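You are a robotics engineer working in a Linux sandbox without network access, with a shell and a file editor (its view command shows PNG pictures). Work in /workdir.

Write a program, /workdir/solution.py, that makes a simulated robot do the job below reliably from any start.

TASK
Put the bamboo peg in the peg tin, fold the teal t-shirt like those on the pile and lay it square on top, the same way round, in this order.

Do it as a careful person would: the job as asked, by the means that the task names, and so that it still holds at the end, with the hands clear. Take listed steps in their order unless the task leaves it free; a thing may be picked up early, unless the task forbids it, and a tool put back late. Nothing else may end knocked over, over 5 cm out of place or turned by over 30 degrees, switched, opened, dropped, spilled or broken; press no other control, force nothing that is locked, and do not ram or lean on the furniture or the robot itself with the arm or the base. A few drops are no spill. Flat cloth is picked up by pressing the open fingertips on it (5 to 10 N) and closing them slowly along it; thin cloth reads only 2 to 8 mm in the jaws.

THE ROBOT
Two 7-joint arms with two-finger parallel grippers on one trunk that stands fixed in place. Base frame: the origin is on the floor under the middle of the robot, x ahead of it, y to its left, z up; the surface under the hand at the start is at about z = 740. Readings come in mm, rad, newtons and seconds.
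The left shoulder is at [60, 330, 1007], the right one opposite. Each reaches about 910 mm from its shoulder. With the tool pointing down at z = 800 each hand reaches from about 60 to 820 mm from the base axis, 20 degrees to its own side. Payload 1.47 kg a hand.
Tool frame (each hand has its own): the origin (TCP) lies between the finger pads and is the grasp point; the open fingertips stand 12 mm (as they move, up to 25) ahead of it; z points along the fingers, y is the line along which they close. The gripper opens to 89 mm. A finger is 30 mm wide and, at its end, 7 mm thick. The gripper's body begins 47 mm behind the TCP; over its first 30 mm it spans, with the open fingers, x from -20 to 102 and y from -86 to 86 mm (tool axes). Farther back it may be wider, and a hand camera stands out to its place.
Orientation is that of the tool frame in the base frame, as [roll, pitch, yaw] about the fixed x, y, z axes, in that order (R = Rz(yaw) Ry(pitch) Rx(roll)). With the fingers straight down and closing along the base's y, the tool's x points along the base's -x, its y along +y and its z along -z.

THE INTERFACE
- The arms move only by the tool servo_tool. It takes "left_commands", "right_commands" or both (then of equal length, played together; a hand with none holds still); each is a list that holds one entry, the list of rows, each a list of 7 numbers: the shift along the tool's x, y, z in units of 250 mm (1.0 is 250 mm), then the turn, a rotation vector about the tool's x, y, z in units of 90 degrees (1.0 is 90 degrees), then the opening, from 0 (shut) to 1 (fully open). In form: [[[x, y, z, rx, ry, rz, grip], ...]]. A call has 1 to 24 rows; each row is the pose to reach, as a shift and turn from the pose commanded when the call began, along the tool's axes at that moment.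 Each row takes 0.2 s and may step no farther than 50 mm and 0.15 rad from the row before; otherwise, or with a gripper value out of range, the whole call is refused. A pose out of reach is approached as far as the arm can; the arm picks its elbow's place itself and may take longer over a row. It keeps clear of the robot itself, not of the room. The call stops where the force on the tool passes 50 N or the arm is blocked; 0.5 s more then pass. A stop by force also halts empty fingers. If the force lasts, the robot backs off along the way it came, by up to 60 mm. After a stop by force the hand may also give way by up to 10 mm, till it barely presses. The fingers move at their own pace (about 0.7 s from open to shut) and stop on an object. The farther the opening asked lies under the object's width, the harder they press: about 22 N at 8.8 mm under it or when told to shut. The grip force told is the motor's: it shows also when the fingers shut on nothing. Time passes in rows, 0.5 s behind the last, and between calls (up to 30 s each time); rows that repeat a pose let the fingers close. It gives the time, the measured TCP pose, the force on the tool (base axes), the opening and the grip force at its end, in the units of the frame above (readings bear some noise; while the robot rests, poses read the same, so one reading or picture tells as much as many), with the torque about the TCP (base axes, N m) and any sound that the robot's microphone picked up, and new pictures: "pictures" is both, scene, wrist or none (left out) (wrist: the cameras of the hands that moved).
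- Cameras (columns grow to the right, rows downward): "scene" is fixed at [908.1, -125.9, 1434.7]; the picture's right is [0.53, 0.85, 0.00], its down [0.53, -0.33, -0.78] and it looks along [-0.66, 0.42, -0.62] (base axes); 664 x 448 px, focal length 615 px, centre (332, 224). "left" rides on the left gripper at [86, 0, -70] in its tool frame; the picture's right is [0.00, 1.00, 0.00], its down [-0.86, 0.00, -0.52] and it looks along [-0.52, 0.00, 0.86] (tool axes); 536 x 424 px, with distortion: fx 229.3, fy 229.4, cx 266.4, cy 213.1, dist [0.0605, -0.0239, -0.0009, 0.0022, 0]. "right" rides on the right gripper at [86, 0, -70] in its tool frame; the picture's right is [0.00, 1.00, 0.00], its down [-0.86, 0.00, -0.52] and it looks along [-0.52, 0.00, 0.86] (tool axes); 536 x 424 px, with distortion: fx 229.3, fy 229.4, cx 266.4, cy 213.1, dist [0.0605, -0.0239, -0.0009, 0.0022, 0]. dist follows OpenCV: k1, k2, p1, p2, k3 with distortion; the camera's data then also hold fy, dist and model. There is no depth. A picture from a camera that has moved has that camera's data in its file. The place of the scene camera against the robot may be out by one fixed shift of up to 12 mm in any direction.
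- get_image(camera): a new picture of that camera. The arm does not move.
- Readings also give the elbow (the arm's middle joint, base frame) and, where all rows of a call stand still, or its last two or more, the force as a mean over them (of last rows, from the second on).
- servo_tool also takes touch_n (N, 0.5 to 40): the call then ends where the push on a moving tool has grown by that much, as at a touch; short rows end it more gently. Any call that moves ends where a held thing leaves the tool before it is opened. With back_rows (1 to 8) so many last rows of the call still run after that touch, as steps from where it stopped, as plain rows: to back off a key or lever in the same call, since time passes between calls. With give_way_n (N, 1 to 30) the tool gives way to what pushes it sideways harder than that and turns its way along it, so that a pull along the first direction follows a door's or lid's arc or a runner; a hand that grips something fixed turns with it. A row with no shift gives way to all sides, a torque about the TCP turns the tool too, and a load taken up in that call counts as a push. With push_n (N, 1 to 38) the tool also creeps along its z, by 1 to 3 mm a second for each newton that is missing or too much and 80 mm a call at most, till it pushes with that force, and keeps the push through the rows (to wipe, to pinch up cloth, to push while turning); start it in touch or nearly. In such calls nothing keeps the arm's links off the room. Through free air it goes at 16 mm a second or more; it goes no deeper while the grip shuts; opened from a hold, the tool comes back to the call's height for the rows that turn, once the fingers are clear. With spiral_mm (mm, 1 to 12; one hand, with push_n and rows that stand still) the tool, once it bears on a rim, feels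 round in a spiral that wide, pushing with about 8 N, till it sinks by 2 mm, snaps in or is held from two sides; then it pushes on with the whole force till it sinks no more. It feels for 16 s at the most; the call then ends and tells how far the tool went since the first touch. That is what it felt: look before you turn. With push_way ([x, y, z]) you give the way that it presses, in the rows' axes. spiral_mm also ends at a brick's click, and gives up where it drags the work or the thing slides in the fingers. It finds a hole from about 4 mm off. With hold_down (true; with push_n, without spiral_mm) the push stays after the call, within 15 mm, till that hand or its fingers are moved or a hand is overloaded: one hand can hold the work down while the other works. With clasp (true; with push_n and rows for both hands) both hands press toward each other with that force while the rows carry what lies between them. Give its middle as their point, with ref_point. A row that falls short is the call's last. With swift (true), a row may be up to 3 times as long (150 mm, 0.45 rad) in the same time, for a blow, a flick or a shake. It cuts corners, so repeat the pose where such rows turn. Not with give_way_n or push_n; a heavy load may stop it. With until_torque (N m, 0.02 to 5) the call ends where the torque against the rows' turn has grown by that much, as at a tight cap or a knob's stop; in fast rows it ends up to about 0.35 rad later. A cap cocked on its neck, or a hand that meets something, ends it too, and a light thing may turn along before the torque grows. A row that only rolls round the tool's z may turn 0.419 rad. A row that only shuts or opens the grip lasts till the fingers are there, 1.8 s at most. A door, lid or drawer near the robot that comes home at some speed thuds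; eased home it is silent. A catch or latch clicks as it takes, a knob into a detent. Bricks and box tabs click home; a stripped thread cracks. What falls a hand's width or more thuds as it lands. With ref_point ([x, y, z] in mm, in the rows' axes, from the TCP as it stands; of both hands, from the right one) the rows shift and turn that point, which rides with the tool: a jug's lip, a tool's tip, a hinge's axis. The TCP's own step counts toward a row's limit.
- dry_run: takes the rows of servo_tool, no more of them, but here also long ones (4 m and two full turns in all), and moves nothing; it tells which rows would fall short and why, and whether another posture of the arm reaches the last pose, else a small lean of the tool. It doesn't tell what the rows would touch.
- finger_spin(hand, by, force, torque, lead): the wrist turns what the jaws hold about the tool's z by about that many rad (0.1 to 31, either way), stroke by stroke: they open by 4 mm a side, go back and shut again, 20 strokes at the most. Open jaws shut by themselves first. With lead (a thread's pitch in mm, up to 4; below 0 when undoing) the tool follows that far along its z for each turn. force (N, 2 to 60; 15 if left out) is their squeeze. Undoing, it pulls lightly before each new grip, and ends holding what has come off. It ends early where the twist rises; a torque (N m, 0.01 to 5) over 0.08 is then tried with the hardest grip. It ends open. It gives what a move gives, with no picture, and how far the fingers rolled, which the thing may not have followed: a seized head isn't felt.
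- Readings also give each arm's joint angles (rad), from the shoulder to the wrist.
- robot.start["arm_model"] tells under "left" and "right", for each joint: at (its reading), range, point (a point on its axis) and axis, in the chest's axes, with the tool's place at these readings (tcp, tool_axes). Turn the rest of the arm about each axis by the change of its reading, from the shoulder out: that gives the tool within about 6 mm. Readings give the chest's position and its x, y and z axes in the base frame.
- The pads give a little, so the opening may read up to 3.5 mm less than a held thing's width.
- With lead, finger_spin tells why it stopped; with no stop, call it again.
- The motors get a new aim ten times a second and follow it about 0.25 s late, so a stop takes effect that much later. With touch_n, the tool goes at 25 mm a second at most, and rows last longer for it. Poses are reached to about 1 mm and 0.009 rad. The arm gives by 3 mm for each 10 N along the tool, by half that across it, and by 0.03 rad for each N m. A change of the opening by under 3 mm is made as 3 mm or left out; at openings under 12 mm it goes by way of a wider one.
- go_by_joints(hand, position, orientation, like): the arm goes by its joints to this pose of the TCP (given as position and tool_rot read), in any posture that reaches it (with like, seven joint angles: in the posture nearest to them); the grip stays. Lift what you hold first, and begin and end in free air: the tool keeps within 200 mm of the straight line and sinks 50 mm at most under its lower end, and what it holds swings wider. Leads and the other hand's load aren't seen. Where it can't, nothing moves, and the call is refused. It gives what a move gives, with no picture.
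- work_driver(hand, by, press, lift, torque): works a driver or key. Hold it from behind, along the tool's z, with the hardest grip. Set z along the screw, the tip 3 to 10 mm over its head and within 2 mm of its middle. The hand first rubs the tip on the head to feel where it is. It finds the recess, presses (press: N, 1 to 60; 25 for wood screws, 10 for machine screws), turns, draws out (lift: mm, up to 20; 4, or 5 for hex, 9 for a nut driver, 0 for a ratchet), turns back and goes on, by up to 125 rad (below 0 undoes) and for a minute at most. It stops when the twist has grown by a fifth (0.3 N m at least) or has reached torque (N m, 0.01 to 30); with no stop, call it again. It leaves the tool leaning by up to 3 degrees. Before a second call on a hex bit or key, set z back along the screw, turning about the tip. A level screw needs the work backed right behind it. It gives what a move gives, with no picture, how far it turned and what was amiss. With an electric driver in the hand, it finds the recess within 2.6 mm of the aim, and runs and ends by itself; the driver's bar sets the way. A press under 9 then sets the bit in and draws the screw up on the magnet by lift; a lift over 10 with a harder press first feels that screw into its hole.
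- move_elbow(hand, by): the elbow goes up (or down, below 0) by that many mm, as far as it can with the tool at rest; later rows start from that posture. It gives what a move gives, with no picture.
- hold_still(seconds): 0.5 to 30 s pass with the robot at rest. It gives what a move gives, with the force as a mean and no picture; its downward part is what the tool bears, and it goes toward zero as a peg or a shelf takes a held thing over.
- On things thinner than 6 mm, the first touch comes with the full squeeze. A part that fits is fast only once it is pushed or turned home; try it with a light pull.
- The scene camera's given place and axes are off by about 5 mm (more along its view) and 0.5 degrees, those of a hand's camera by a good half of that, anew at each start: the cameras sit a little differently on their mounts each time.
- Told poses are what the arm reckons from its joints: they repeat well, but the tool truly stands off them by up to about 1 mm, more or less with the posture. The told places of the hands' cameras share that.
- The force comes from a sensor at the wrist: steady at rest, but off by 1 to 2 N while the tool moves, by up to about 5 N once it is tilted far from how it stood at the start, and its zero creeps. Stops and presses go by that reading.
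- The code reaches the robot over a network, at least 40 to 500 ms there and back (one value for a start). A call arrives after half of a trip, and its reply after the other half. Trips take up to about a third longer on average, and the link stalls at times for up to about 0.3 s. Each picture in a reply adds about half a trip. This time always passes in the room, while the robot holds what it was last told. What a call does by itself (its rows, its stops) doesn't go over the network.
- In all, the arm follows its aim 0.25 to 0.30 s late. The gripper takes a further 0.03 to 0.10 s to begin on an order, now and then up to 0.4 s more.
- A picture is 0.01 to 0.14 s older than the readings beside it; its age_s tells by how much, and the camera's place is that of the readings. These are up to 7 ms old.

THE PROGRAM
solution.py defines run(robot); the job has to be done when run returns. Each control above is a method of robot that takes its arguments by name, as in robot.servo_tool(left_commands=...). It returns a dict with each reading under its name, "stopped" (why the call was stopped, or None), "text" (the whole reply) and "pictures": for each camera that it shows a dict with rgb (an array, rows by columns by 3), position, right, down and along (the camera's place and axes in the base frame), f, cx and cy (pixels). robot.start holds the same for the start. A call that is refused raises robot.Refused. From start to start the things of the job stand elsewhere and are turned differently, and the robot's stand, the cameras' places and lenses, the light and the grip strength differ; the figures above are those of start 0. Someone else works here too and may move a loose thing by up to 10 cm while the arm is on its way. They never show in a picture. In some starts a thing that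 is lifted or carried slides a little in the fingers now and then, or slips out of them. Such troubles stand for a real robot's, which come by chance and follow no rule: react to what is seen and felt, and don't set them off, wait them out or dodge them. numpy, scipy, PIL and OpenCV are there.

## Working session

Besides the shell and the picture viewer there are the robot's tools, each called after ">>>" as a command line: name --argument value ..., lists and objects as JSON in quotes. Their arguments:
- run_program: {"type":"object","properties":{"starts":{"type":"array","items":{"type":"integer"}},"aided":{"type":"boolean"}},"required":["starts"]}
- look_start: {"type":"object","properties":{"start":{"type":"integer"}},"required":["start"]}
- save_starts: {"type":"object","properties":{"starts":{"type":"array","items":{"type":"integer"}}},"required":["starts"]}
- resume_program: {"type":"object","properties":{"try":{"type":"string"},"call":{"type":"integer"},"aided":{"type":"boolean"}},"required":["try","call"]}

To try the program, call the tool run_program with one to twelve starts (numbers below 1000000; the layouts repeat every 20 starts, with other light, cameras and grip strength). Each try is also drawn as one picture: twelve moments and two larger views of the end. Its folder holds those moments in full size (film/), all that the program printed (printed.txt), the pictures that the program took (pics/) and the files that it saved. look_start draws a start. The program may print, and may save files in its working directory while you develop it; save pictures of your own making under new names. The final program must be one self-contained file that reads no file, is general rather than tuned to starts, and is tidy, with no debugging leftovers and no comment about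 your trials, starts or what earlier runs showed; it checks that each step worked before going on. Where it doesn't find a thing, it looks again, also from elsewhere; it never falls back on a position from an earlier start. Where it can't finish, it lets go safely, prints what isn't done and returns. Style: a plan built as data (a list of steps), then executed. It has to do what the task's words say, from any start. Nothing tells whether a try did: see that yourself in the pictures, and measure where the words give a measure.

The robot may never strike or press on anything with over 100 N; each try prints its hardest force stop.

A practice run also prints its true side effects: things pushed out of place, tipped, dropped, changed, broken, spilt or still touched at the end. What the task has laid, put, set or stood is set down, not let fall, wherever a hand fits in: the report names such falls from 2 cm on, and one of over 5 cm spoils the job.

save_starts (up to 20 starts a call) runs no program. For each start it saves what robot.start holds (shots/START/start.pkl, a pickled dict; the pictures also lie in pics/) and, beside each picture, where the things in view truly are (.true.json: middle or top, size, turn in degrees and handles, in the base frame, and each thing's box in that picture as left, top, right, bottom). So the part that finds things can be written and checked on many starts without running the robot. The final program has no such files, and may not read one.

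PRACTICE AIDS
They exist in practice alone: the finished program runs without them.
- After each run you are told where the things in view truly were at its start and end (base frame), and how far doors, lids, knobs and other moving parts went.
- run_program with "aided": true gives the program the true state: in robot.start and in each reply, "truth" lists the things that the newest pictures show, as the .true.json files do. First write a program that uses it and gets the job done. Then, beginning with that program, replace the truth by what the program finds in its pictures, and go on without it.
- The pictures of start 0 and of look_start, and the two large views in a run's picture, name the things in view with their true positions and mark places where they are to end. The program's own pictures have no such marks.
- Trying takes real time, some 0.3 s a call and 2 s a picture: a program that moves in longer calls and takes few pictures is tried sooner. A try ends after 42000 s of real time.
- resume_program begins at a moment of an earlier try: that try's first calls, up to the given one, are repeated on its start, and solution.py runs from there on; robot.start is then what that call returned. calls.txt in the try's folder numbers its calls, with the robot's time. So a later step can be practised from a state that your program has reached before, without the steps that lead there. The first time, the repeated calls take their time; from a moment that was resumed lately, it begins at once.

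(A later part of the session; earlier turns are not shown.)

```bash
cd /workdir; cat src/a_base.py
```

```text
"""Put the peg in its tin, then open out the teal t-shirt, fold it and lay it on the pile.

Lengths are in mm and angles in degrees. A spot is (x, y, angle) on the table; a point in a
spot's own axes is (s, t), with s along its angle and t to the left of that. The shirt's spot
lies at the top of its collar and points to the hem. A pose of a hand is (x, y, z, yaw,
lean x, lean y, opening): where the shut fingertips are, and how far they point off the vertical.
"""
import itertools
from collections import namedtuple

import cv2
import numpy as np
from scipy import ndimage, optimize
from scipy.spatial.transform import Rotation

TABLE = 740.0
PEG, TIN, PILE, BOARD = (80, 17, 16), (124, 89, 40), (224, 182, 20), (260, 210, 9)
PILE_TOP = TABLE + 51
PACKET_LENGTH, PACKET_WIDTH = 226.0, 186.0

HEM = 428.0
HALF_SHIRT = np.array([(13, 0), (0, 52), (28, 110), (60, 165), (112, 205), (170, 192), (195, 152),
                       (HEM, 155), (HEM, 0)])
SHIRT = np.vstack([HALF_SHIRT, HALF_SHIRT[-2:0:-1] * [1, -1]])
# The shirt laid down by a cuff and the opposite hem corner, from the middle of that diagonal.
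DIAGONAL = np.array([(-45, -275), (110, -290), (175, -230), (235, -135), (270, 85), (180, 115),
                     (150, 85), (-35, 225), (-50, 100)])

HANDS = ("left", "right")
SIDE = {"left": 1, "right": -1}
SHOULDER = {hand: np.array([60.0, 330.0 * SIDE[hand], 1007.0]) for hand in HANDS}
TIP, WRIST, FULL_OPENING = 24.5, 235.0, 89.0
FINGERS_DOWN = np.diag([-1.0, 1.0, -1.0])
CLEAR_ROWS = 238  # the fingers show below this row of a hand's picture

CELL, CORNER = 2.0, np.array([150.0, -700.0])
GRID = np.dstack(np.meshgrid(np.arange(CORNER[0], 900, CELL), np.arange(CORNER[1], 640, CELL),
                             indexing="ij"))

Notch = namedtuple("Notch", "spot depth sides")


class Setback(Exception):
    """A step has not worked."""


class Missed(Setback):
    """A grip came up empty, with nothing else disturbed."""


# ---------------------------------------------------------------- plane geometry

def unit(degrees):
    return np.array([np.cos(np.radians(degrees)), np.sin(np.radians(degrees))])


def angle_of(v):
    return np.degrees(np.arctan2(v[1], v[0]))


def wrap(degrees, near=0.0, period=360.0):
    return near + (degrees - near + period / 2) % period - period / 2


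def distance(a, b):
    return np.linalg.norm(np.subtract(a[:2], b[:2]))


def place(spot, st):
    st = np.asarray(st, float)
    return spot[:2] + st[..., :1] * unit(spot[2]) + st[..., 1:] * unit(spot[2] + 90)


def local(spot, xy):
    d = np.asarray(xy) - spot[:2]
    return np.stack([d @ unit(spot[2]), d @ unit(spot[2] + 90)], -1)


def rectangle(spot, size, grow=0.0):
    return place(spot, np.array([(1, 1), (1, -1), (-1, -1), (-1, 1)]) * (np.array(size[:2]) / 2 + grow))


def gap(spot, size, xy):
    """How far the points lie outside a rectangle (below zero: inside it)."""
    out = np.abs(local(spot, xy)) - np.array(size[:2]) / 2
    return np.linalg.norm(np.maximum(out, 0), axis=-1) + np.minimum(out.max(-1), 0)


def dense(polygon, step):
    loop = np.vstack([polygon, polygon[:1]])
    length = np.r_[0, np.cumsum(np.linalg.norm(np.diff(loop, axis=0), axis=1))]
    at = np.arange(0, length[-1], step)
    return np.c_[np.interp(at, length, loop[:, 0]), np.interp(at, length, loop[:, 1])]


def farthest(points, direction):
    """Middle of the points that lie farthest in a direction."""
    reach = points @ direction
    return points[reach > reach.max() - 4].mean(0)


def simplex_search(cost, start, steps, **options):
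    options["initial_simplex"] = np.vstack([start, start + np.diag(steps)])
    found = optimize.minimize(cost, start, method="Nelder-Mead", options=dict(xatol=0.3, **options))
    return found.fun, found.x


# ---------------------------------------------------------------- cameras and top views

def project(picture, points):
    d = np.asarray(points, float) - picture["position"]
    depth = d @ picture["along"]
    x, y = (d @ picture[axis] / np.maximum(depth, 1) for axis in ("right", "down"))
    k1, k2, p1, p2, k3 = picture["dist"]
    r2 = x * x + y * y
    scale = 1 + r2 * (k1 + r2 * (k2 + r2 * k3))
    u = picture["f"] * (x * scale + 2 * p1 * x * y + p2 * (r2 + 2 * x * x)) + picture["cx"]
    v = picture["fy"] * (y * scale + p1 * (r2 + 2 * y * y) + 2 * p2 * x * y) + picture["cy"]
    ahead = (depth > 1) & (r2 < 3)
    return np.where(ahead, u, -1e4), np.where(ahead, v, -1e4)


def rays(picture, pixels):
    lens = np.array([[picture["f"], 0, picture["cx"]], [0, picture["fy"], picture["cy"]], [0, 0, 1]])
    flat = cv2.undistortPoints(np.asarray(pixels, float).reshape(-1, 1, 2), lens,
                               np.asarray(picture["dist"], float))[:, 0]
    d = flat[:, :1] * picture["right"] + flat[:, 1:] * picture["down"] + picture["along"]
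    return d / np.linalg.norm(d, axis=1, keepdims=True)


def crossing(origins, directions):
    """The largest miss of some rays from the point nearest to them all, and that point."""
    across = [np.eye(3) - np.outer(d, d) for d in directions]
    point = np.linalg.lstsq(sum(across), sum(a @ o for a, o in zip(across, origins)), rcond=None)[0]
    return max(np.linalg.norm(a @ (point - o)) for a, o in zip(across, origins)), point


def from_above(picture, image, z):
    """An image of that picture laid on the grid at height z, and the cells that it shows."""
    u, v = project(picture, np.dstack([GRID, np.full(GRID.shape[:2], z)]))
    shown = (u > 1) & (u < image.shape[1] - 2) & (v > 1) & (v < CLEAR_ROWS)
    return cv2.remap(image, u.astype("f4"), v.astype("f4"), cv2.INTER_LINEAR), shown


def mosaic(pictures, z):
    rgb, least = np.zeros(GRID.shape[:2] + (3,), np.float32), np.full(GRID.shape[:2], np.inf)
    for picture in pictures:
        top, shown = from_above(picture, picture["rgb"], z)
        slant = np.linalg.norm(GRID - picture["position"][:2], axis=-1)
        better = shown & (slant < least)
        rgb[better], least[better] = top[better], slant[better]
    return rgb, np.isfinite(least)


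def colour_gains(picture):
    """Gains that give the table's wood one standard colour, whatever the camera's cast."""
    top, shown = from_above(picture, picture["rgb"], TABLE)
    colours = top[shown & (GRID[..., 0] > 250)].astype(float)
    return np.array([165, 117, 75]) / np.median(colours[colours[:, 0] > 1.1 * colours[:, 1]], axis=0)


def channels(rgb, blur):
    return np.moveaxis(cv2.GaussianBlur(rgb.astype(np.float32), (0, 0), blur), -1, 0)


def cells_in(polygon):
    corners = np.round((polygon - CORNER)[:, ::-1] / CELL * 8).astype(np.int32)
    return cv2.fillPoly(np.zeros(GRID.shape[:2], np.uint8), [corners], 1, shift=3) > 0


def blobs(mask, least_area):
    labels, _ = ndimage.label(mask)
    areas = np.bincount(labels.ravel()) * CELL ** 2
    return [labels == i for i in np.nonzero(areas > least_area)[0] if i]


def borders(mask):
    found = cv2.findContours(mask.astype(np.uint8), cv2.RETR_EXTERNAL, cv2.CHAIN_APPROX_NONE)[0]
    return [ndimage.gaussian_filter1d(b[:, 0].astype(float), 1.1, axis=0, mode="wrap") for b in found]


def outline(mask):
    return max(borders(mask), key=len)[:, ::-1] * CELL + CORNER


# ---------------------------------------------------------------- finding things

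def tealness(rgb):
    r, g, b = channels(rgb, 0.8)
    return (np.minimum(g, 1.2 * b) - r) / (r + g + b + 60)


def teal_mask(rgb):
    teal = tealness(rgb)
    labels, _ = ndimage.label(teal > 0.02)
    cores = np.unique(labels[ndimage.binary_erosion(teal > 0.10)])
    return np.isin(labels, cores[cores > 0]) & ndimage.binary_dilation(teal > 0.05, iterations=2)


def pale_mask(rgb, teal):
    r, _, b = np.moveaxis(rgb.astype(np.float32), -1, 0)
    return (b > 0.72 * r) & (r > 1.6 * np.median(r[teal])) & ~teal


def cloth_mask(rgb):
    """Teal cloth together with the print on it."""
    teal = teal_mask(rgb)
    if not teal.any():
        return teal
    printed = pale_mask(rgb, teal) & ndimage.binary_closing(teal, iterations=10)
    return ndimage.binary_opening(ndimage.binary_fill_holes(teal | printed))


def print_on(rgb, cloth):
    """The points of the white print that show on this cloth in a top view."""
    return GRID[pale_mask(rgb, teal_mask(rgb)) & ndimage.binary_erosion(cloth, iterations=3)]


def yellow_mask(rgb):
    r, g, b = channels(rgb, 1.0) + 5
    tone = np.log(g / b) - 0.8 * np.log(r / g)
    wood = np.median(tone[(r > 1.1 * g) & (g > 35)])
    return ndimage.binary_opening((tone > wood + 0.3) & (r > 0.95 * g) & (g > 25))


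def bounding_box(mask):
    middle, size, turn = cv2.minAreaRect(GRID[mask].astype(np.float32))
    return np.array([*middle, turn + 90 * (size[1] > size[0])])


def nearest_view(pictures, spot):
    return min(pictures, key=lambda p: distance(p["position"] + 300 * p["along"], spot))


def fit_box(picture, mask, spot, size, base=TABLE):
    """The share of a blob that an upright box misses where it covers it best, and that spot."""
    def filled(points, shift=0):
        blank = np.zeros((CLEAR_ROWS, mask.shape[1]), np.uint8)
        return cv2.fillConvexPoly(blank, cv2.convexHull(points), 1, shift=shift) > 0

    def shadow(at):
        u, v = project(picture, [(*xy, z) for xy in rectangle(at, size) for z in (base, base + size[2])])
        return filled(np.round(np.c_[u, v] * 8).astype(np.int32), 3)

    labels, _ = ndimage.label(mask[:CLEAR_ROWS])
    under = labels[shadow(spot) & (labels > 0)]
    if not len(under):
        return 1.0, spot
    blob = filled(cv2.findNonZero((labels == np.bincount(under).argmax()).astype(np.uint8)))
    for step in (10, 3):
        miss, spot = simplex_search(lambda at: (shadow(at) ^ blob).sum() / blob.sum(), spot, [step] * 3, fatol=1e-3)
    return miss, spot


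def best_fit(fits):
    miss, spot = min(fits, key=lambda fit: fit[0], default=(1.0, None))
    return np.array([*spot[:2], wrap(spot[2])]) if miss < 0.22 else None


def find_tin(pictures):
    fits = []
    for blob in blobs(yellow_mask(mosaic(pictures, TABLE + 25)[0]), 3000):
        spot = bounding_box(blob)
        picture = nearest_view(pictures, spot)
        fits += [fit_box(picture, yellow_mask(picture["rgb"]), spot + [0, 0, turn], TIN) for turn in (0, 90)]
    return best_fit(fits)


def find_pile(pictures):
    """The spot of the pile's top shirt, pointing from its print to its collar."""
    rgb, fits = mosaic(pictures, PILE_TOP - 3)[0], []
    for blob in blobs(cloth_mask(rgb), 25000):
        spot, white = bounding_box(blob), print_on(rgb, blob)
        if len(white) * CELL ** 2 > 1000:
            spot[2] = max(spot[2] + 90 * np.arange(4), key=lambda a: unit(a) @ (spot[:2] - white.mean(0)))
            picture = nearest_view(pictures, spot)
            fits.append(fit_box(picture, cloth_mask(picture["rgb"]), spot, PILE, PILE_TOP - 25))
    return best_fit(fits)


def find_peg(pictures, tin=None):
    """The spot of the bar of the peg's size that is darkest against all around it, anywhere or in the tin."""
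    rgb, shown = mosaic(pictures, TABLE + 12)
    hidden = ~shown | (tealness(rgb) > 0.04) | (GRID[..., 0] < 195)
    elsewhere = tin is not None and gap(tin, TIN, GRID) > -25
    light = np.where(hidden, 0, np.log(rgb[..., 0] + 12)).astype(np.float32)
    window = np.moveaxis(np.mgrid[-28:29, -28:29] * CELL, 0, -1)

    def mean(image, turn, middle, half_size):
        patch = (abs(local(np.array([0, 0, turn]), window) - middle) < half_size).all(-1).astype(np.float32)
        return cv2.filter2D(image, -1, patch / patch.sum())

    found = []
    for turn in range(0, 180, 10):
        bar = np.max([mean(light, turn, (s, 0), (7, 6)) for s in (-30, -15, 15, 30)], axis=0)
        around = np.min([mean(light, turn, (s, t), (18, 3)) for s in (-20, 20) for t in (-18, 18)]
                        + [mean(light, turn, (s, 0), (3, 7)) for s in (-49, 49)], axis=0)
        covered = mean(hidden.astype(np.float32), turn, (0, 0), (40, 8)) > 0.01
        contrast = np.where(covered | elsewhere, 0, around - bar)
        cell = np.unravel_index(contrast.argmax(), contrast.shape)
        found.append((contrast[cell], (around[cell] + bar[cell]) / 2, np.array([*GRID[cell], turn])))
    contrast, threshold, spot = max(found, key=lambda f: f[0])
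    if contrast < (0.15 if tin is None else 0.1):
        return None
    points = GRID[cells_in(rectangle(spot, PEG, 7)) & (light < threshold)]
    axis = np.linalg.eigh(np.cov(points.T))[1][:, 1]
    along = (points - points.mean(0)) @ axis
    return np.array([*(points.mean(0) + axis * (along.min() + along.max()) / 2), angle_of(axis)])


def find_shirt(pictures, pile, z=TABLE + 5):
    """Footprint of the loose shirt: the cells that every picture of them takes for cloth."""
    cloth, shown_once = ~cells_in(rectangle(pile, PILE, 14)), False
    for picture in pictures:
        top, shown = from_above(picture, cloth_mask(picture["rgb"][:CLEAR_ROWS + 4]).astype(np.float32), z)
        cloth, shown_once = cloth & ((top > 0.5) | ~shown), shown_once | shown
    return max(blobs(ndimage.binary_opening(cloth & shown_once, iterations=2), 4000), key=np.sum, default=None)


def loose_ends(mask):
    """Tips of a footprint, each with the way into the cloth; the most prominent comes first."""
    edge, span = dense(outline(mask), 3.0), 12
    inward = ndimage.uniform_filter1d(edge, 2 * span + 1, axis=0, mode="wrap") - edge
    sharpness = np.linalg.norm(inward, axis=1)
    inward /= sharpness[:, None] + 1e-6
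    convex = ndimage.map_coordinates(mask, ((edge + 8 * inward - CORNER) / CELL).T, order=0)
    peaks = sharpness == ndimage.maximum_filter1d(sharpness, span + 1, mode="wrap")
    offset = edge - GRID[mask].mean(0)
    merit = np.linalg.norm(offset, axis=1) + 4 * sharpness - 0.2 * offset[:, 1]
    return [(edge[i], inward[i]) for i in np.argsort(-merit) if convex[i] and peaks[i] and sharpness[i] > 5]


def hanging_tips(picture, top):
    """Rays to the downward tips of the cloth that hangs from a point, the lowest first."""
    r, g, b = channels(picture["rgb"][:CLEAR_ROWS + 12], 0.8)
    labels, _ = ndimage.label(ndimage.binary_opening((g > r + 1) & (g > 0.92 * b) & (r < 140)))
    from_the_top = labels[-3][labels[-3] > 0]
    normal, tips = np.r_[top[:2] - picture["position"][:2], 0], []
    for border in borders(np.isin(labels, from_the_top)):
        d = rays(picture, border)
        points = picture["position"] + d * (normal @ normal / (d @ normal))[:, None]
        z = points[:, 2]
        lowest = (z == ndimage.minimum_filter1d(z, 31, mode="wrap")) & (border[:, 1] < CLEAR_ROWS + 6)
        if len(border) > 40:
            tips += [(z[i], d[i]) for i in np.nonzero(lowest)[0]
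                     if z[i] > top[2] - 560 and distance(points[i], top) < 190]
    return [d for _, d in sorted(tips, key=lambda tip: tip[0])[:5]]


def find_hanging_corner(pictures, top):
    """The lowest tip that all pictures agree on; of two about as low, the one nearer to the robot."""
    origins = [picture["position"] for picture in pictures]
    matches = [crossing(origins, match) for match in itertools.product(*(hanging_tips(p, top) for p in pictures))]
    found = [(miss, tip) for miss, tip in matches if miss < 9 and distance(tip, top) < 140]
    return min(found, key=lambda f: f[1] @ [0.3, 0, 1] + 2 * f[0], default=(0, None))[1]


def notches(mask):
    """The notches of a footprint that could be the collar: spot, depth, and the outline on both sides."""
    edge, found = dense(outline(mask), 2.0), []
    hull = np.sort(cv2.convexHull(edge.astype(np.float32), returnPoints=False)[:, 0])
    for first, last in zip(hull, np.roll(hull, -1)):
        loop, count = np.roll(edge, -first, axis=0), (last - first) % len(edge)
        chord = loop[count] - loop[0]
        spot = np.r_[loop[0] + chord / 2, angle_of(chord) + 90]
        spot[2] += 180 * (local(spot, edge.mean(0))[0] < 0)
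        depth = local(spot, loop[:count + 1])[:, 0].max()
        if 60 < np.linalg.norm(chord) < 130 and depth > 5:
            sides = sorted([loop[::-1], loop[count:]], key=lambda side: local(spot, side[0])[1])
            found.append(Notch(spot, depth, sides))
    return found


def collar_above(mask, chest):
    """The notch of a footprint that lies above this point of the chest."""
    def miss(notch):
        return distance(place(notch.spot, (158, 0)), chest)

    return min((n for n in notches(mask) if miss(n) < 70), key=lambda n: miss(n) - 8 * min(n.depth, 10), default=None)


def collar_near(mask, spot):
    """The middle of the notch of a footprint that lies about at this spot."""
    near = [n.spot[:2] for n in notches(mask) if distance(n.spot, spot) < 35 and abs(wrap(n.spot[2] - spot[2])) < 25]
    return min(near, key=lambda xy: distance(xy, spot), default=None)


def fold_edge(picture, spot, s, side):
    """How far from the middle line the cloth ends on one side, just beyond this value of s."""
    st = np.dstack(np.meshgrid(s + np.arange(5, 60, 5), side * np.arange(170), indexing="ij"))
    u, v = project(picture, np.dstack([place(spot, st), np.full(st.shape[:2], TABLE + 10)]))
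    cloth = ndimage.map_coordinates(ndimage.binary_opening(teal_mask(picture["rgb"]), iterations=2), [v, u], order=0)
    return np.median((cloth * abs(st[..., 1])).max(1))


def side_edges(st, rows):
    """The right and left edges of a footprint, given in a spot's axes, at these values of s."""
    bands = [st[abs(st[:, 0] - s) < 5, 1] for s in rows]
    if not all(map(len, bands)):
        raise Setback("the shirt is not as long as it should be")
    return np.array([(band.min(), band.max()) for band in bands]).T


def aligned(spot, points, rows, t):
    """The spot moved onto the straight line through (rows, t), at the near end of the points."""
    slope, offset = np.polyfit(rows, t, 1)
    line = np.r_[place(spot, (0, offset)), spot[2] + np.degrees(np.arctan(slope))]
    return np.r_[place(line, (local(line, points)[:, 0].min(), 0)), line[2]]


# ---------------------------------------------------------------- moving the arms

def pose(xy, z, yaw, lean=(0, 0), opening=0.0):
    return np.array([*xy[:2], z, yaw, *lean, opening], float)


def changed(q, shift=(0, 0), rise=0.0, z=None, yaw=None, lean=None, opening=None):
    return pose(q[:2] + shift, (q[2] if z is None else z) + rise, q[3] if yaw is None else yaw,
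                q[4:6] if lean is None else lean, q[6] if opening is None else opening)


def leaning(lean):
    return Rotation.from_rotvec([lean[1], -lean[0], 0], degrees=True).as_matrix()


def tool_frame(q):
    axes = leaning(q[4:6]) @ Rotation.from_euler("z", q[3], degrees=True).as_matrix() @ FINGERS_DOWN
    return q[:3] - TIP * axes[:, 2], axes


def bearing(hand, xy):
    return angle_of(np.asarray(xy[:2]) - SHOULDER[hand][:2])


def easy_yaw(hand, xy, yaw, period=180.0):
    """Of the yaws that come to the same, the one that turns the last joint least."""
    return wrap(yaw, bearing(hand, xy) - 180, period)


def within_reach(hand, q):
    """The pose, leant as far as it takes to keep the wrist at a workable distance from the shoulder."""
    outward = unit(bearing(hand, q))
    for _ in range(75):
        reach = np.linalg.norm(q[:3] - WRIST * tool_frame(q)[1][:, 2] - SHOULDER[hand])
        if 280 <= reach <= 678:
            break
        q = changed(q, lean=q[4:6] + outward * np.sign(reach - 500))
    return q


def tip_shortfall(opening):
    """How much less far the fingertips reach at this opening than when they are shut."""
    return TIP - np.interp(opening * FULL_OPENING, [0, 22, 44, 67, 89], [24.5, 25.3, 23.7, 19.5, 12.2])


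class Arms:
    """Both arms, moved along lists of poses, and their cameras."""

    def __init__(self, robot):
        self.robot, self.gains = robot, {}
        self.pose = {hand: pose((0, 0), 0, -180, opening=1.0) for hand in HANDS}
        self.read(robot.start)

    def read(self, reply):
        self.reply = reply
        for hand, last in self.pose.items():
            tcp, axes = self.tool(hand)
            fingers = axes[:, 2]
            lean = unit(angle_of(fingers)) * np.degrees(np.arccos(np.clip(-fingers[2], -1, 1)))
            yaw = wrap(angle_of((leaning(lean).T @ axes @ FINGERS_DOWN)[:, 0]), last[3])
            tips = tcp + TIP * fingers
            self.pose[hand] = pose(tips, tips[2], yaw, lean, last[6])

    def tool(self, hand):
        return (np.array(self.reply[hand + "_position"], float),
                Rotation.from_euler("xyz", self.reply[hand + "_tool_rot"]).as_matrix())

    def width(self, hand):
        return self.reply[hand + "_grip_width"]

    def holds(self, hand):
        return self.pose[hand][6] == 0 and self.width(hand) > 0.8

    def picture(self, hand):
        picture = self.robot.get_image(camera=hand)["pictures"][hand]
        if hand not in self.gains:
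            self.gains[hand] = colour_gains(picture)
        return {**picture, "rgb": (picture["rgb"] * self.gains[hand]).clip(0, 255).astype(np.uint8)}

    def rows_to(self, goals, step):
        """Steps from where the hands are through the goals, each short enough for one row."""
        def short(a, b):
            (p, axes), (p2, axes2) = tool_frame(a), tool_frame(b)
            return (np.linalg.norm(p2 - p) <= step and abs(b - a)[3:6].max() < 12
                    and np.trace(axes.T @ axes2) > 1 + 2 * unit(8)[0])

        rows, at = [], self.pose
        for goal in goals:
            for count in itertools.count(1):
                lines = {hand: np.linspace(at[hand], goal[hand], count + 1) for hand in goal}
                if all(short(a, b) for line in lines.values() for a, b in zip(line, line[1:])):
                    break
            rows += [{hand: changed(lines[hand][i + 1], opening=goal[hand][6]) for hand in goal} for i in range(count)]
            at = goal
        return rows

    def play(self, rows, options):
        for hand in rows[0]:
            tcp, axes = self.tool(hand)
            commands = []
            for row in rows:
                p, turned = tool_frame(row[hand])
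                turn = Rotation.from_matrix(axes.T @ turned).as_rotvec(degrees=True)
                commands.append(np.r_[axes.T @ (p - tcp) / 250, turn / 90, row[hand][6]].tolist())
            options = {**options, hand + "_commands": [commands]}
        reply = self.robot.servo_tool(**options)
        self.pose.update(rows[-1])
        self.read(reply)

    def move(self, ways, step=48.0, **options):
        """Take the hands together through their lists of poses; False if a touch has ended that."""
        ways = {hand: [within_reach(hand, q) for q in way] for hand, way in ways.items()}
        goals = [{hand: way[min(i, len(way) - 1)] for hand, way in ways.items()}
                 for i in range(max(map(len, ways.values())))]
        for _ in range(8):
            rows = self.rows_to(goals, step)
            self.play(rows[:24], options)
            if self.reply["stopped"] and "touch_n" in options:
                return False
            if self.reply["stopped"]:
                raise Setback(self.reply["stopped"])
            short = any(np.linalg.norm((self.pose[hand] - q)[:3]) > 15 for hand, q in rows[:24][-1].items())
            goals = rows[:24][-1:] * int(short) + rows[24:]
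            if not goals:
                return True
        raise Setback("an arm cannot get there")

    def by_joints(self, hand, q):
        """Go to a pose in free air so as to arrive with the elbow up."""
        tcp, axes = tool_frame(q)
        towards = bearing(hand, q)
        like = np.radians([-SIDE[hand] * towards, 5, 0, 100, 0, 75, SIDE[hand] * (q[3] + 180 - towards)])
        reply = self.robot.go_by_joints(hand=hand, position=tcp.tolist(), like=like.tolist(),
                                        orientation=Rotation.from_matrix(axes).as_euler("xyz").tolist())
        self.pose[hand] = changed(q, opening=self.pose[hand][6])
        self.read(reply)

    def hover(self, places, z):
        """Hold hands over these places, fingers down and cameras ahead."""
        goals = {hand: within_reach(hand, pose(xy, z, -180, opening=float(not self.holds(hand))))
                 for hand, xy in places.items()}
        try:
            self.move({hand: [changed(self.pose[hand], z=max(self.pose[hand][2], 860)), q] for hand, q in goals.items()})
        except Setback:
            pass
        for hand, q in goals.items():
            if np.linalg.norm((self.pose[hand] - q)[:4]) > 20 or abs(self.reply[hand + "_joint angles"][2]) > 0.8:
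                self.by_joints(hand, q)

    def look(self, places, z=1190.0):
        self.hover(places, z)
        return [self.picture(hand) for hand in places]

    def feel_down(self, goals, force):
        """Lower the hands gently; gives how far above their goals a touch has stopped them."""
        if self.move({hand: [q] for hand, q in goals.items()}, step=12, touch_n=force):
            return 0.0
        return min(self.pose[hand][2] - q[2] for hand, q in goals.items())

    def pinch(self, grips):
        """Press the open fingertips on cloth and close them along it.

        For each hand: its open pose at the table, and the way to the finger that is to stay put.
        """
        self.move({hand: [changed(self.pose[hand], z=max(self.pose[hand][2], 860), opening=q[6]),
                          changed(q, z=850), changed(q, rise=62)] for hand, (q, _) in grips.items()})
        if self.feel_down({hand: changed(q, rise=6) for hand, (q, _) in grips.items()}, 10) > 14:
            raise Setback("something is in the way of the fingers")
        ways = {}
        for hand, (q, anchor) in grips.items():
            travel = np.asarray(anchor, float) * q[6] * 42
            q = changed(q, z=max(q[2], self.pose[hand][2] - 9))
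            ways[hand] = [changed(q, rise=-tip_shortfall(q[6]))] * 2
            ways[hand] += [changed(q, travel * (1 - left), -tip_shortfall(q[6] * left), opening=q[6] * max(left - 0.25, 0))
                           for left in (1, 0.75, 0.5, 0.25, 0, 0)]
        self.move(ways)
        if not all(map(self.holds, grips)):
            self.release({hand: (0, 0) for hand in HANDS if self.pose[hand][6] == 0})
            raise Missed("the fingers have shut on nothing")

    def carry(self, ways, step=48.0):
        """Move hands that hold something, and make sure that they still do."""
        self.move(ways, step)
        if not all(map(self.holds, ways)):
            raise Setback("it has slipped from the fingers")

    def follow(self, stations, step=48.0):
        """Carry with both hands through stations, each of which gives a pose for either hand."""
        self.carry({hand: [station[hand] for station in stations] for hand in HANDS}, step)

    def release(self, sweeps, opening=0.4, climb=0.0):
        """Open the fingers while they sweep aside, which lays the held edge flat, and rise."""
        self.move({hand: [changed(self.pose[hand], np.multiply(sweep, share), rise + climb * share, opening=opening)
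                          for share, rise in ((0.15, 0), (0.3, 0), (0.6, 1), (0.9, 8), (1, 40), (1, 80))]
                   for hand, sweep in sweeps.items()})
```

```bash
cd /workdir; cat src/b_steps.py
```

```text
# ---------------------------------------------------------------- the job

LOOKOUTS = [{"left": (470, 330), "right": (470, -230)}, {"left": (540, 150), "right": (520, -420)},
            {"left": (390, 380), "right": (420, 0)}]
HANGING_FROM = np.array([430.0, -10.0, 1470.0])
NIP = 0.45  # opening with which flat cloth is pinched
TAB = 19.0  # how far from the middle of that opening the cloth leaves the shut fingers
FROM_COLLAR = 86.0
CUFF_S = 115.0
FOLD_LINE = (104.0, 86.0)  # its distance from the middle line at the collar and at the hem
HALF_LINE = 214.0
PACKET_NIP, PACKET_BITE, PACKET_SPREAD = 0.6, 38.0, 55.0
FIRST, FLAP, SLEEVE, HALF, LAST_SWEEP = -1, (44, 15), (40, 18, 30), (45, 22), (22, 0)


def note(*values):
    pass


class Job:
    """The arms, and what is known so far of the things on the table."""

    def __init__(self, robot):
        self.arms = Arms(robot)
        self.tin = self.pile = self.shirt = None  # spots
        self.footprint = self.points = self.grips = self.fold = None
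        self.span = self.length = self.facing = 0.0
        self.peg_taken = False
        self.way_down = []  # the way along which a held thing is set down
        self.handle, self.by_corner = None, True  # where to take the shirt up anew, and whether that is a corner
        self.misses = self.bad_spreads = 0

    def search(self, name, find):
        """Look from one place after another till a thing is found."""
        for places in LOOKOUTS:
            found = find(self.arms.look(places, 1170))
            if found is not None:
                return found
        raise Setback(f"the {name} is not in sight")

    def see_shirt(self, middle, z=TABLE + 5):
        """Take the footprint of the shirt that lies about here; gives the points of its print."""
        x = min(middle[0] + 60, 525)
        pictures = self.arms.look({"left": (x, np.clip(middle[1] + 150, 150, 340)),
                                   "right": (x, min(middle[1] - 150, -100))})
        self.footprint = find_shirt(pictures, self.pile, z)
        if self.footprint is None:
            raise Setback("the shirt is not where it was laid")
        self.points = GRID[self.footprint]
        return print_on(mosaic(pictures, z)[0], self.footprint)

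    def crowding(self, points, room):
        """By how much these points lack room beside the tin and beside the pile."""
        return np.maximum(room - np.array([gap(self.tin, TIN, points).min(), gap(self.pile, BOARD, points).min()]), 0)

    def free_spot(self, shape, wanted, spots):
        """The spot nearest to the wanted one at which a shape keeps clear of the tin and the pile."""
        edge = dense(shape, 14.0)
        area = np.vstack([edge + share * (edge.mean(0) - edge) for share in (0, 0.25, 0.5, 0.75)])

        def cost(spot):
            return self.crowding(place(spot, area), (25, 32)) ** 2 @ [1, 1.5] + abs(spot - wanted) @ [2, 0.5, 8]

        return min((np.array(spot, float) for spot in itertools.product(*spots)), key=cost)

    def with_room(self, xy, inward):
        """A grip, moved inward as far as it takes to leave the fingers room."""
        steps = (xy + way * inward for way in range(8 * self.misses, 100, 2))
        return next((p for p in steps if not self.crowding(p, 34).any()), xy)

    def let_go(self):
        """Set down whatever is held, open the fingers and lift the hands clear."""
        arms = self.arms
        bearer = next(filter(arms.holds, HANDS), None)
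        for hand in sorted(HANDS, key=lambda hand: hand == bearer):
            if hand == bearer:
                q, self.handle = arms.pose[hand], self.way_down[-1][:2]
                way = [pose(p, p[2], easy_yaw(hand, p, q[3], 90)) for p in self.way_down]
                arms.move({hand: [changed(q, z=max(q[2], 860))] + way})
                arms.feel_down({hand: changed(way[-1], z=TABLE + 4)}, 4)
            arms.move({hand: [changed(arms.pose[hand], opening=0.35)] * 2})
            arms.hover({hand: LOOKOUTS[0][hand]}, 1170)


def find_things(job):
    for hand, xy in LOOKOUTS[0].items():
        job.arms.by_joints(hand, pose(xy, 1170, -180))
    job.tin, job.pile = job.search("tin", find_tin), job.search("pile", find_pile)


def take_peg(job):
    arms, peg = job.arms, job.search("peg", find_peg)
    for _ in range(4):
        arms.move({"left": [pose(peg, TABLE + 130, easy_yaw("left", peg, peg[2]), opening=0.6)]})
        expected, peg = peg, find_peg([arms.picture("left")])
        if peg is None:
            raise Setback("the peg is no longer there")
        if distance(peg, expected) < 15:
            break
    q = pose(peg, TABLE + 3, wrap(peg[2], arms.pose["left"][3], 180), opening=0.4)
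    arms.move({"left": [changed(q, rise=90), changed(q, rise=50)]})
    if arms.feel_down({"left": q}, 5) > 5:
        raise Setback("something is in the way of the fingers")
    arms.move({"left": [changed(q, opening=0)] * 2})
    job.way_down = [(*peg[:2], z) for z in (860, TABLE + 70)]
    if not 8 < arms.width("left") < 26:
        raise Setback("the peg is not between the fingers")
    job.peg_taken = True
    arms.carry({"left": [changed(q, rise=50, opening=0)]})


def lower_peg_into_tin(job):
    arms = job.arms
    for _ in range(4):
        expected = job.tin
        arms.carry({"left": [pose(expected, TABLE + 53, easy_yaw("left", expected, expected[2]))]})
        job.tin = find_tin([arms.picture("left")])
        if job.tin is None:
            job.tin = job.search("tin", find_tin)
        elif distance(job.tin, expected) < 20:
            break
    q = pose(job.tin, TABLE + 53, wrap(job.tin[2], arms.pose["left"][3], 180))
    arms.carry({"left": [q]})
    if arms.feel_down({"left": changed(q, z=TABLE + 4)}, 4) > 15:
        raise Setback("the peg does not go down into the tin")
    q = changed(arms.pose["left"], opening=0.34)
    arms.move({"left": [q, q, changed(q, z=TABLE + 60)]})


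def peg_is_in_tin(job):
    arms = job.arms
    q = pose(job.tin, TABLE + 160, easy_yaw("left", job.tin, job.tin[2]), opening=1.0)
    arms.move({"left": [changed(arms.pose["left"], z=q[2]), q]})
    if find_peg([arms.picture("left")], job.tin) is not None:
        return True
    peg = job.search("peg", find_peg)
    return gap(job.tin, TIN, peg[:2]) < 0


def put_peg_in_tin(job):
    if not (job.peg_taken and peg_is_in_tin(job)):
        take_peg(job)
        lower_peg_into_tin(job)
        if not peg_is_in_tin(job):
            raise Setback("the peg does not show in the tin")
    job.handle = None


def watching_pose(x, y, z):
    """The left hand, level and pointing at the hanging shirt, with its camera underneath."""
    return pose((x, y), z, -90, (0, -86), 0.8)


def lift_by_loose_end(job):
    arms, top = job.arms, HANGING_FROM
    y = (job.tin[1] + job.pile[1]) / 2 + 40
    job.way_down = [(590, y, 1250), (640, y, 1150), (560, y, 1000), (310, y, TABLE + 50)]
    ends = loose_ends(job.search("shirt", lambda pictures: find_shirt(pictures, job.pile)))
    if not ends:
        raise Setback("the shirt shows no end to take")
    tip, inward = ends[0] if job.handle is None else min(ends, key=lambda end: distance(end[0], job.handle))
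    yaw = easy_yaw("right", tip, angle_of(inward), 360)
    arms.move({"left": [pose((430, 330), 1100, -135, opening=1.0), watching_pose(350, 240, 1020)],
               "right": [pose(tip, 950, yaw, opening=1.0)]})
    close_up = find_shirt([arms.picture("right")], job.pile)
    nearby = [end for end, _ in loose_ends(close_up) if distance(end, tip) < 25] if close_up is not None else []
    if not nearby:
        raise Setback("the shirt has been moved")
    xy = job.with_room(min(nearby, key=lambda end: distance(end, tip)) + 19 * inward, inward)
    arms.pinch({"right": (pose(xy, TABLE, yaw, opening=0.55), (0, 0))})
    turn = -90 - yaw
    arms.carry({"right": [pose(xy, 980, yaw), pose(top, 1200, yaw + 0.4 * turn, (0, 15)),
                          pose(top, 1380, yaw + 0.95 * turn, (0, 50))] + [pose(top, top[2], -90, (0, 80))] * 7})


def catch_hanging_corner(job):
    arms, top = job.arms, HANGING_FROM
    for z in (1020, 1100, 990):
        pictures = []
        for x, up in ((335, 0), (510, 0), (425, -40)):
            arms.move({"left": [watching_pose(x, 208, z + up)]})
            pictures.append(arms.picture("left"))
        corner = find_hanging_corner(pictures, top)
        if corner is None:
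            continue
        held = corner + 12 * (top - corner) / np.linalg.norm(top - corner)
        q = pose(held - [0, 15, 0], held[2] - 4, -90, (0, -75), 0.8)
        below = [changed(q, (0, 170), -45), changed(q, rise=-50), changed(q, rise=-25), q]
        arms.move({"left": below + [changed(q, rise=0.3 * i, opening=0.8 * (i < 2)) for i in range(1, 6)]})
        if arms.holds("left"):
            job.span = np.linalg.norm(top - held)
            return
        arms.move({"left": [q, q] + below[::-1]})
    raise Setback("the hanging corner could not be caught")


def spread_along_diagonal(job):
    arms = job.arms
    spot = job.free_spot(DIAGONAL, (370, 50, 0), (range(270, 411, 20), range(-60, 260, 10), range(-20, 21, 5)))
    start = dict(arms.pose)
    middle = (start["left"][:3] + start["right"][:3]) / 2
    ways = {hand: [] for hand in HANDS}
    for hand, slant in (("left", -12), ("right", 40)):
        side = SIDE[hand]
        for share in (0.25, 0.5, 0.75, 1):
            up, across = unit(90 * share)
            p = middle + (np.r_[place(spot, (130, 0)), 1150] - middle) * share - [0, 0, 50 * up * across]
            p += side * (job.span - 25) / 2 * np.r_[across * unit(spot[2] + 90), -up]
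            ways[hand].append(pose(p, p[2], -90 + spot[2] * share, (0, start[hand][5] * (1 - share) + slant * share)))
        for s, z, slant in ((295, 1070, 28), (290, 980, 20), (155, 838, 10), (0, 762, 5)):
            lean = unit(spot[2] + 90) * slant * (-0.4 if side > 0 else 1)
            ways[hand].append(pose(place(spot, (s, side * (job.span / 2 - 3))), z, -90 + spot[2], lean))
    arms.carry(ways)
    if not job.by_corner:
        job.by_corner = True
        raise Setback("it has yet to be taken by two corners")
    job.shirt, job.handle = spot, arms.pose["right"][:2]
    arms.release({hand: unit(spot[2] + 90) * 14 * SIDE[hand] for hand in HANDS}, NIP)


def find_shoulders(job):
    """Check that the print and the collar have come into view, and choose grips beside the collar."""
    white = job.see_shirt(place(job.shirt, (115, 0)))
    collar = collar_above(job.footprint, white.mean(0)) if len(white) > 150 else None
    if collar is None or abs(wrap(collar.spot[2] - 180)) > 75:
        job.bad_spreads += 1
        job.by_corner = job.bad_spreads % 2 == 1
        raise Setback("the shirt has not come open face up")
    down = unit(collar.spot[2])
    job.grips = {hand: job.with_room(side[int(FROM_COLLAR / 2)] + 5 * down, down) for hand, side in zip(HANDS, collar.sides)}
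    job.facing = wrap(collar.spot[2] - 180)


def lay_face_down(job):
    """Hang the shirt by its shoulders and trail it toward the robot, which lays it out on its face."""
    arms, facing = job.arms, job.facing
    spot = job.free_spot(SHIRT, (235, 10, 0), (range(215, 256, 10), range(-60, 260, 8), range(-8, 13, 4)))
    arms.pinch({hand: (pose(xy, TABLE - 0.5, facing - 180 + 90 * SIDE[hand] + 12 * (hand == "right"), opening=NIP), -unit(facing))
                for hand, xy in job.grips.items()})
    job.by_corner = False
    left, right = (arms.pose[hand][:2] for hand in HANDS)
    half, start = distance(left, right) / 2 + 2, np.r_[(left + right) / 2, angle_of(left - right) - 90]
    held = 24 + 0.42 * FROM_COLLAR
    hanging = HEM - held + 15

    def station(at, height, slant):
        return {hand: pose(place(at, (0, SIDE[hand] * half)), TABLE + height, at[2] - 180 + 70 * SIDE[hand],
                           slant * unit(at[2])) for hand in HANDS}

    def along(s):
        return np.r_[place(spot, (held + s, 0)), spot[2]]

    over, top = along(250), hanging + 45
    arms.follow([station(start, 120, 0), station(0.7 * start + 0.3 * over, 300, 5), station(0.3 * start + 0.7 * over, top, 15)]
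                + [station(along(445), top, 32)] * 4)
    arms.follow([station(along(s), height, slant) for s, height, slant in
                 ((435, hanging + 10, 32), (385, hanging - 25, 28), (300, hanging - 85, 24), (170, 200, 18), (70, 85, 12), (0, 10, 8))])
    inward = (half - 68) * unit(spot[2] + 90)
    arms.release({hand: -48 * unit(spot[2]) - SIDE[hand] * inward for hand in HANDS})
    job.shirt, job.handle, job.by_corner = spot, place(spot, (CUFF_S, -205)), True


def find_outline(job):
    """Check that the shirt lies flat on its face, and take its middle line."""
    white = job.see_shirt(place(job.shirt, (215, 0)))
    neck = collar_near(job.footprint, job.shirt)
    if neck is None or len(white) > 100:
        raise Setback("the shirt does not lie open on its face")
    right, left = side_edges(local(job.shirt, job.points), np.linspace(260, 370, 8))
    job.shirt = np.r_[neck, angle_of(place(job.shirt, (315, np.mean(left + right) / 2)) - neck)]
    st = local(job.shirt, job.points)
    corners = np.array([farthest(st * [1, side], unit(45)) for side in SIDE.values()])
    note("outline", np.mean(left - right), corners.ravel())
    if np.mean(left - right) < 278 or (corners < (385, 130)).any():
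        raise Setback("the shirt does not lie smooth")


def fold_side(job, side):
    """Fold one side onto the back: its own hand takes the hem corner, the other hand the sleeve."""
    arms, spot, outward = job.arms, job.shirt, side * unit(job.shirt[2] + 90)
    hem_hand, sleeve_hand = HANDS[::side]
    st = local(spot, job.points) * [1, side]
    corner, cuff = farthest(st, unit(45)) - [16, 4], farthest(st[abs(st[:, 0] - CUFF_S) < 20], unit(90)) - [0, 8]
    grips, arcs = {}, {}
    for hand, at, end, ahead, last in ((sleeve_hand, cuff, CUFF_S, 22, SLEEVE[1 if side == FIRST else 2]),
                                       (hem_hand, corner, corner[0], 0, FLAP[1])):
        xy, clearance = job.with_room(place(spot, at * [1, side]), -outward), ahead / 4.5
        grips[hand] = pose(xy, TABLE - 0.5 + clearance, spot[2] - 180, ahead * unit(spot[2]), NIP), -outward
        line = np.interp(end, (0, HEM), FOLD_LINE)
        radius, arcs[hand] = side * local(spot, xy)[1] - TAB - line, []
        for turn in np.linspace(24, 180, 11):
            out, up = unit(turn)
            share = (1 - out) / 2
            height = (5 + clearance) * (1 - share) + last * share + (radius + 8) * up
            arcs[hand].append(pose(place(spot, (at[0] + (end - at[0]) * share, side * (line + radius * out))), TABLE + height,
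                                   spot[2] - 180, ahead * (1 - share) * unit(spot[2]) + (ahead * up / 2 + 12 * share) * outward))
    for hand, grip in grips.items():
        arms.pinch({hand: grip})
    job.handle, job.by_corner = place(spot, (HEM, 155)), False
    arms.carry(arcs)
    for _ in range(3):
        q = arms.pose[sleeve_hand]
        excess = fold_edge(arms.picture(sleeve_hand), spot, CUFF_S, side) - PACKET_WIDTH / 2 - 3
        pull = min(1.8 * excess, 40, side * local(spot, q[:2])[1] + 45)
        note("held", side, local(spot, q[:2]), excess, pull)
        if pull < 6:
            break
        arms.carry({sleeve_hand: [changed(q, -pull / 2 * outward, 10), changed(q, -pull * outward)]}, 14)
    arms.release({hem_hand: -FLAP[0] * outward, sleeve_hand: -SLEEVE[0] * outward}, 0.3)


def fold_first_side(job):
    fold_side(job, FIRST)


def check_first_side(job):
    """Check that the fold has stayed, and follow the collar if it has slid."""
    job.see_shirt(place(job.shirt, (215, 0)))
    neck = collar_near(job.footprint, job.shirt)
    if neck is not None:
        job.shirt = np.r_[neck, angle_of(place(job.shirt, (HEM, 0)) - neck)]
    edge = side_edges(local(job.shirt, job.points) * [1, FIRST], np.linspace(60, 380, 24))[1]
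    if edge.max() > PACKET_WIDTH / 2 + 45:
        raise Setback("the side has not stayed folded")


def fold_second_side(job):
    fold_side(job, -FIRST)


def find_hem(job):
    """Check that the shirt is now a straight strip, and choose grips on its hem."""
    job.see_shirt(place(job.shirt, (215, 0)), TABLE + 8)
    neck, st = collar_near(job.footprint, job.shirt), local(job.shirt, job.points)
    rows = np.linspace(st[:, 0].min() + 45, st[:, 0].max() - 35, 24)
    right, left = side_edges(st, rows)
    job.shirt = aligned(job.shirt, job.points, rows[:14], (left + right)[:14] / 2)
    note("strip", None if neck is None else local(job.shirt, neck))
    if np.max(left - right) > PACKET_WIDTH + 70:
        raise Setback("the sides are not folded in evenly")
    st = local(job.shirt, job.points)
    middle = side_edges(st, rows[-2:]).mean()
    job.grips = {hand: farthest(st[abs(st[:, 1] - middle - PACKET_SPREAD * side) < 10], unit(0)) for hand, side in SIDE.items()}


def fold_in_half(job):
    arms, spot = job.arms, job.shirt
    along, across = unit(spot[2]), unit(spot[2] + 90)
    grips, arcs = {}, {}
    for hand, side in SIDE.items():
        (end, t), yaw, lean = job.grips[hand], spot[2] - 180 + 80 * side, -10 * side * across
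        grips[hand] = pose(job.with_room(place(spot, (end - 8, t)), -along), TABLE + 2, yaw, lean, 0.5), -along
        radius, arcs[hand] = local(spot, grips[hand][0][:2])[0] - 21 - HALF_LINE, []
        for turn in np.linspace(15, 180, 12):
            out, up = unit(turn)
            share = (1 - out) / 2
            xy = place(spot, (HALF_LINE + radius * out, t + (PACKET_SPREAD * side - t) * share))
            arcs[hand].append(pose(xy, TABLE + 4 + (HALF[1] - 4) * share + 0.9 * radius * up, yaw, lean + 6 * share * along))
    arms.pinch(grips)
    job.handle = place(spot, (HALF_LINE, PACKET_WIDTH / 2))
    arms.carry(arcs)
    arms.release({hand: -HALF[0] * along for hand in HANDS}, 0.3)


def find_packet(job):
    """Check the size of the packet, find the middle of its fold and see once more where the pile is."""
    job.see_shirt(place(job.shirt, (150, 0)), TABLE + 12)
    st = local(job.shirt, job.points)
    near, far = np.clip(st[:, 0].min(), 0, 12), np.percentile(st[:, 0], 99)
    right, left = side_edges(st, np.linspace(near + 40, far - 20, 24))
    job.fold, job.length = np.array([far, np.mean((left + right)[-6:]) / 2]), far - near
    note("packet", st[:, 0].min(), far)
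    if abs(job.length - HALF_LINE) > 50:
        raise Setback("the packet is not of the pile's size")
    pile = find_pile(job.arms.look({"right": job.pile[:2] + [20, 0]}, 1080))
    job.pile = job.search("pile", find_pile) if pile is None else pile


def holding_fold(spot, s, t, z, slant=0, opening=0.0):
    """Both hands side by side on the packet's fold, their wrists leaning apart and clear of the trunk."""
    poses = {}
    for hand, side in SIDE.items():
        xy = place(spot, (s, t + side * PACKET_SPREAD))
        yaw = np.clip(spot[2] + 85 * side, bearing(hand, xy) - 145, bearing(hand, xy) + 145) - 180
        lean = min(slant, (xy[0] - 265) / 4) * unit(spot[2]) - 10 * side * unit(spot[2] + 90)
        poses[hand] = pose(xy, z, yaw, lean, opening)
    return poses


def trailing_onto_pile(pile, length):
    """The stations from which the hanging packet is laid on the pile, the first high above it."""
    hanging, end = length - PACKET_BITE + 15, PACKET_BITE - 18 - length / 2
    reachable = max(s for s in range(0, 200, 4) if distance(place(pile, (s, PACKET_SPREAD)), SHOULDER["left"]) < 905 or not s)
    stations = [holding_fold(pile, min(end + hanging + 40, reachable), 0, PILE_TOP + hanging + 20)] * 4
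    for laid, slope, slack in ((0.05, 90, 28), (0.27, 80, 22), (0.52, 65, 14), (0.77, 45, 4), (1, 0, 0)):
        out, up = unit(slope) * hanging * (1 - laid)
        s = min(end + slack + hanging * (1 - laid) - out, reachable - 50 * laid)
        stations.append(holding_fold(pile, s, 0, PILE_TOP + up + 14 * laid, 20 * laid))
    return stations


def lay_on_pile(job):
    """Lift the packet by its fold and trail it onto the pile, collar first, which turns it face up."""
    arms, spot, (far, middle) = job.arms, job.shirt, job.fold
    grips = holding_fold(spot, far + PACKET_NIP * FULL_OPENING / 2 - PACKET_BITE, middle, TABLE + 5, -8, PACKET_NIP)
    arms.pinch({hand: (q, -unit(spot[2])) for hand, q in grips.items()})
    hanging = job.length - PACKET_BITE + 15
    arms.follow([holding_fold(spot, far - PACKET_BITE - hanging * back, middle, TABLE + hanging * up + extra) for back, up, extra in
                 ((0.15, 0.5, 0), (0.45, 0.87, 0), (0.65, 1, 0), (0.65, 1, PILE_TOP - TABLE + 20))], 35)
    stations = trailing_onto_pile(job.pile, job.length)
    arms.follow(stations[:4], 35)
    arms.follow(stations[4:], 35)
    arms.release({hand: -LAST_SWEEP[0] * unit(job.pile[2]) for hand in HANDS}, 0.5, LAST_SWEEP[1])


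def check_pile(job):
    job.arms.look({"left": (470, 200), "right": job.pile[:2] + [20, 0]}, 1080)


Step = namedtuple("Step", "name action back_to")
OPEN_OUT = lift_by_loose_end
PLAN = [
    Step("find the tin and the pile", find_things, find_things),
    Step("put the peg in the tin", put_peg_in_tin, put_peg_in_tin),
    Step("lift the shirt by a loose end", lift_by_loose_end, OPEN_OUT),
    Step("catch the opposite corner", catch_hanging_corner, OPEN_OUT),
    Step("spread the shirt", spread_along_diagonal, OPEN_OUT),
    Step("find its shoulders", find_shoulders, OPEN_OUT),
    Step("lay it on its face", lay_face_down, OPEN_OUT),
    Step("find its outline", find_outline, OPEN_OUT),
    Step("fold one side in", fold_first_side, OPEN_OUT),
    Step("check that fold", check_first_side, OPEN_OUT),
    Step("fold the other side in", fold_second_side, OPEN_OUT),
    Step("find its hem", find_hem, OPEN_OUT),
    Step("fold it in half", fold_in_half, OPEN_OUT),
    Step("find the packet", find_packet, OPEN_OUT),
    Step("lay it on the pile", lay_on_pile, OPEN_OUT),
    Step("check the pile", check_pile, OPEN_OUT),
]
MOST_SETBACKS = 8


def run(robot):
    job, actions, index, retrying, setbacks = Job(robot), [step.action for step in PLAN], 0, 0, 0
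    while index < len(PLAN):
        step = PLAN[index]
        try:
            step.action(job)
            job.misses *= index < retrying
            index += 1
        except (Setback, robot.Refused) as trouble:
            print(f"Could not {step.name}: {trouble}")
            job.let_go()
            setbacks += 1
            if setbacks > MOST_SETBACKS:
                print("Not done: " + "; ".join(step.name for step in PLAN[index:]))
                return
            missed = isinstance(trouble, Missed)
            job.misses, retrying = (job.misses + 1) * missed, index
            index = index - 1 if missed and step.action is not OPEN_OUT else actions.index(step.back_to)
```

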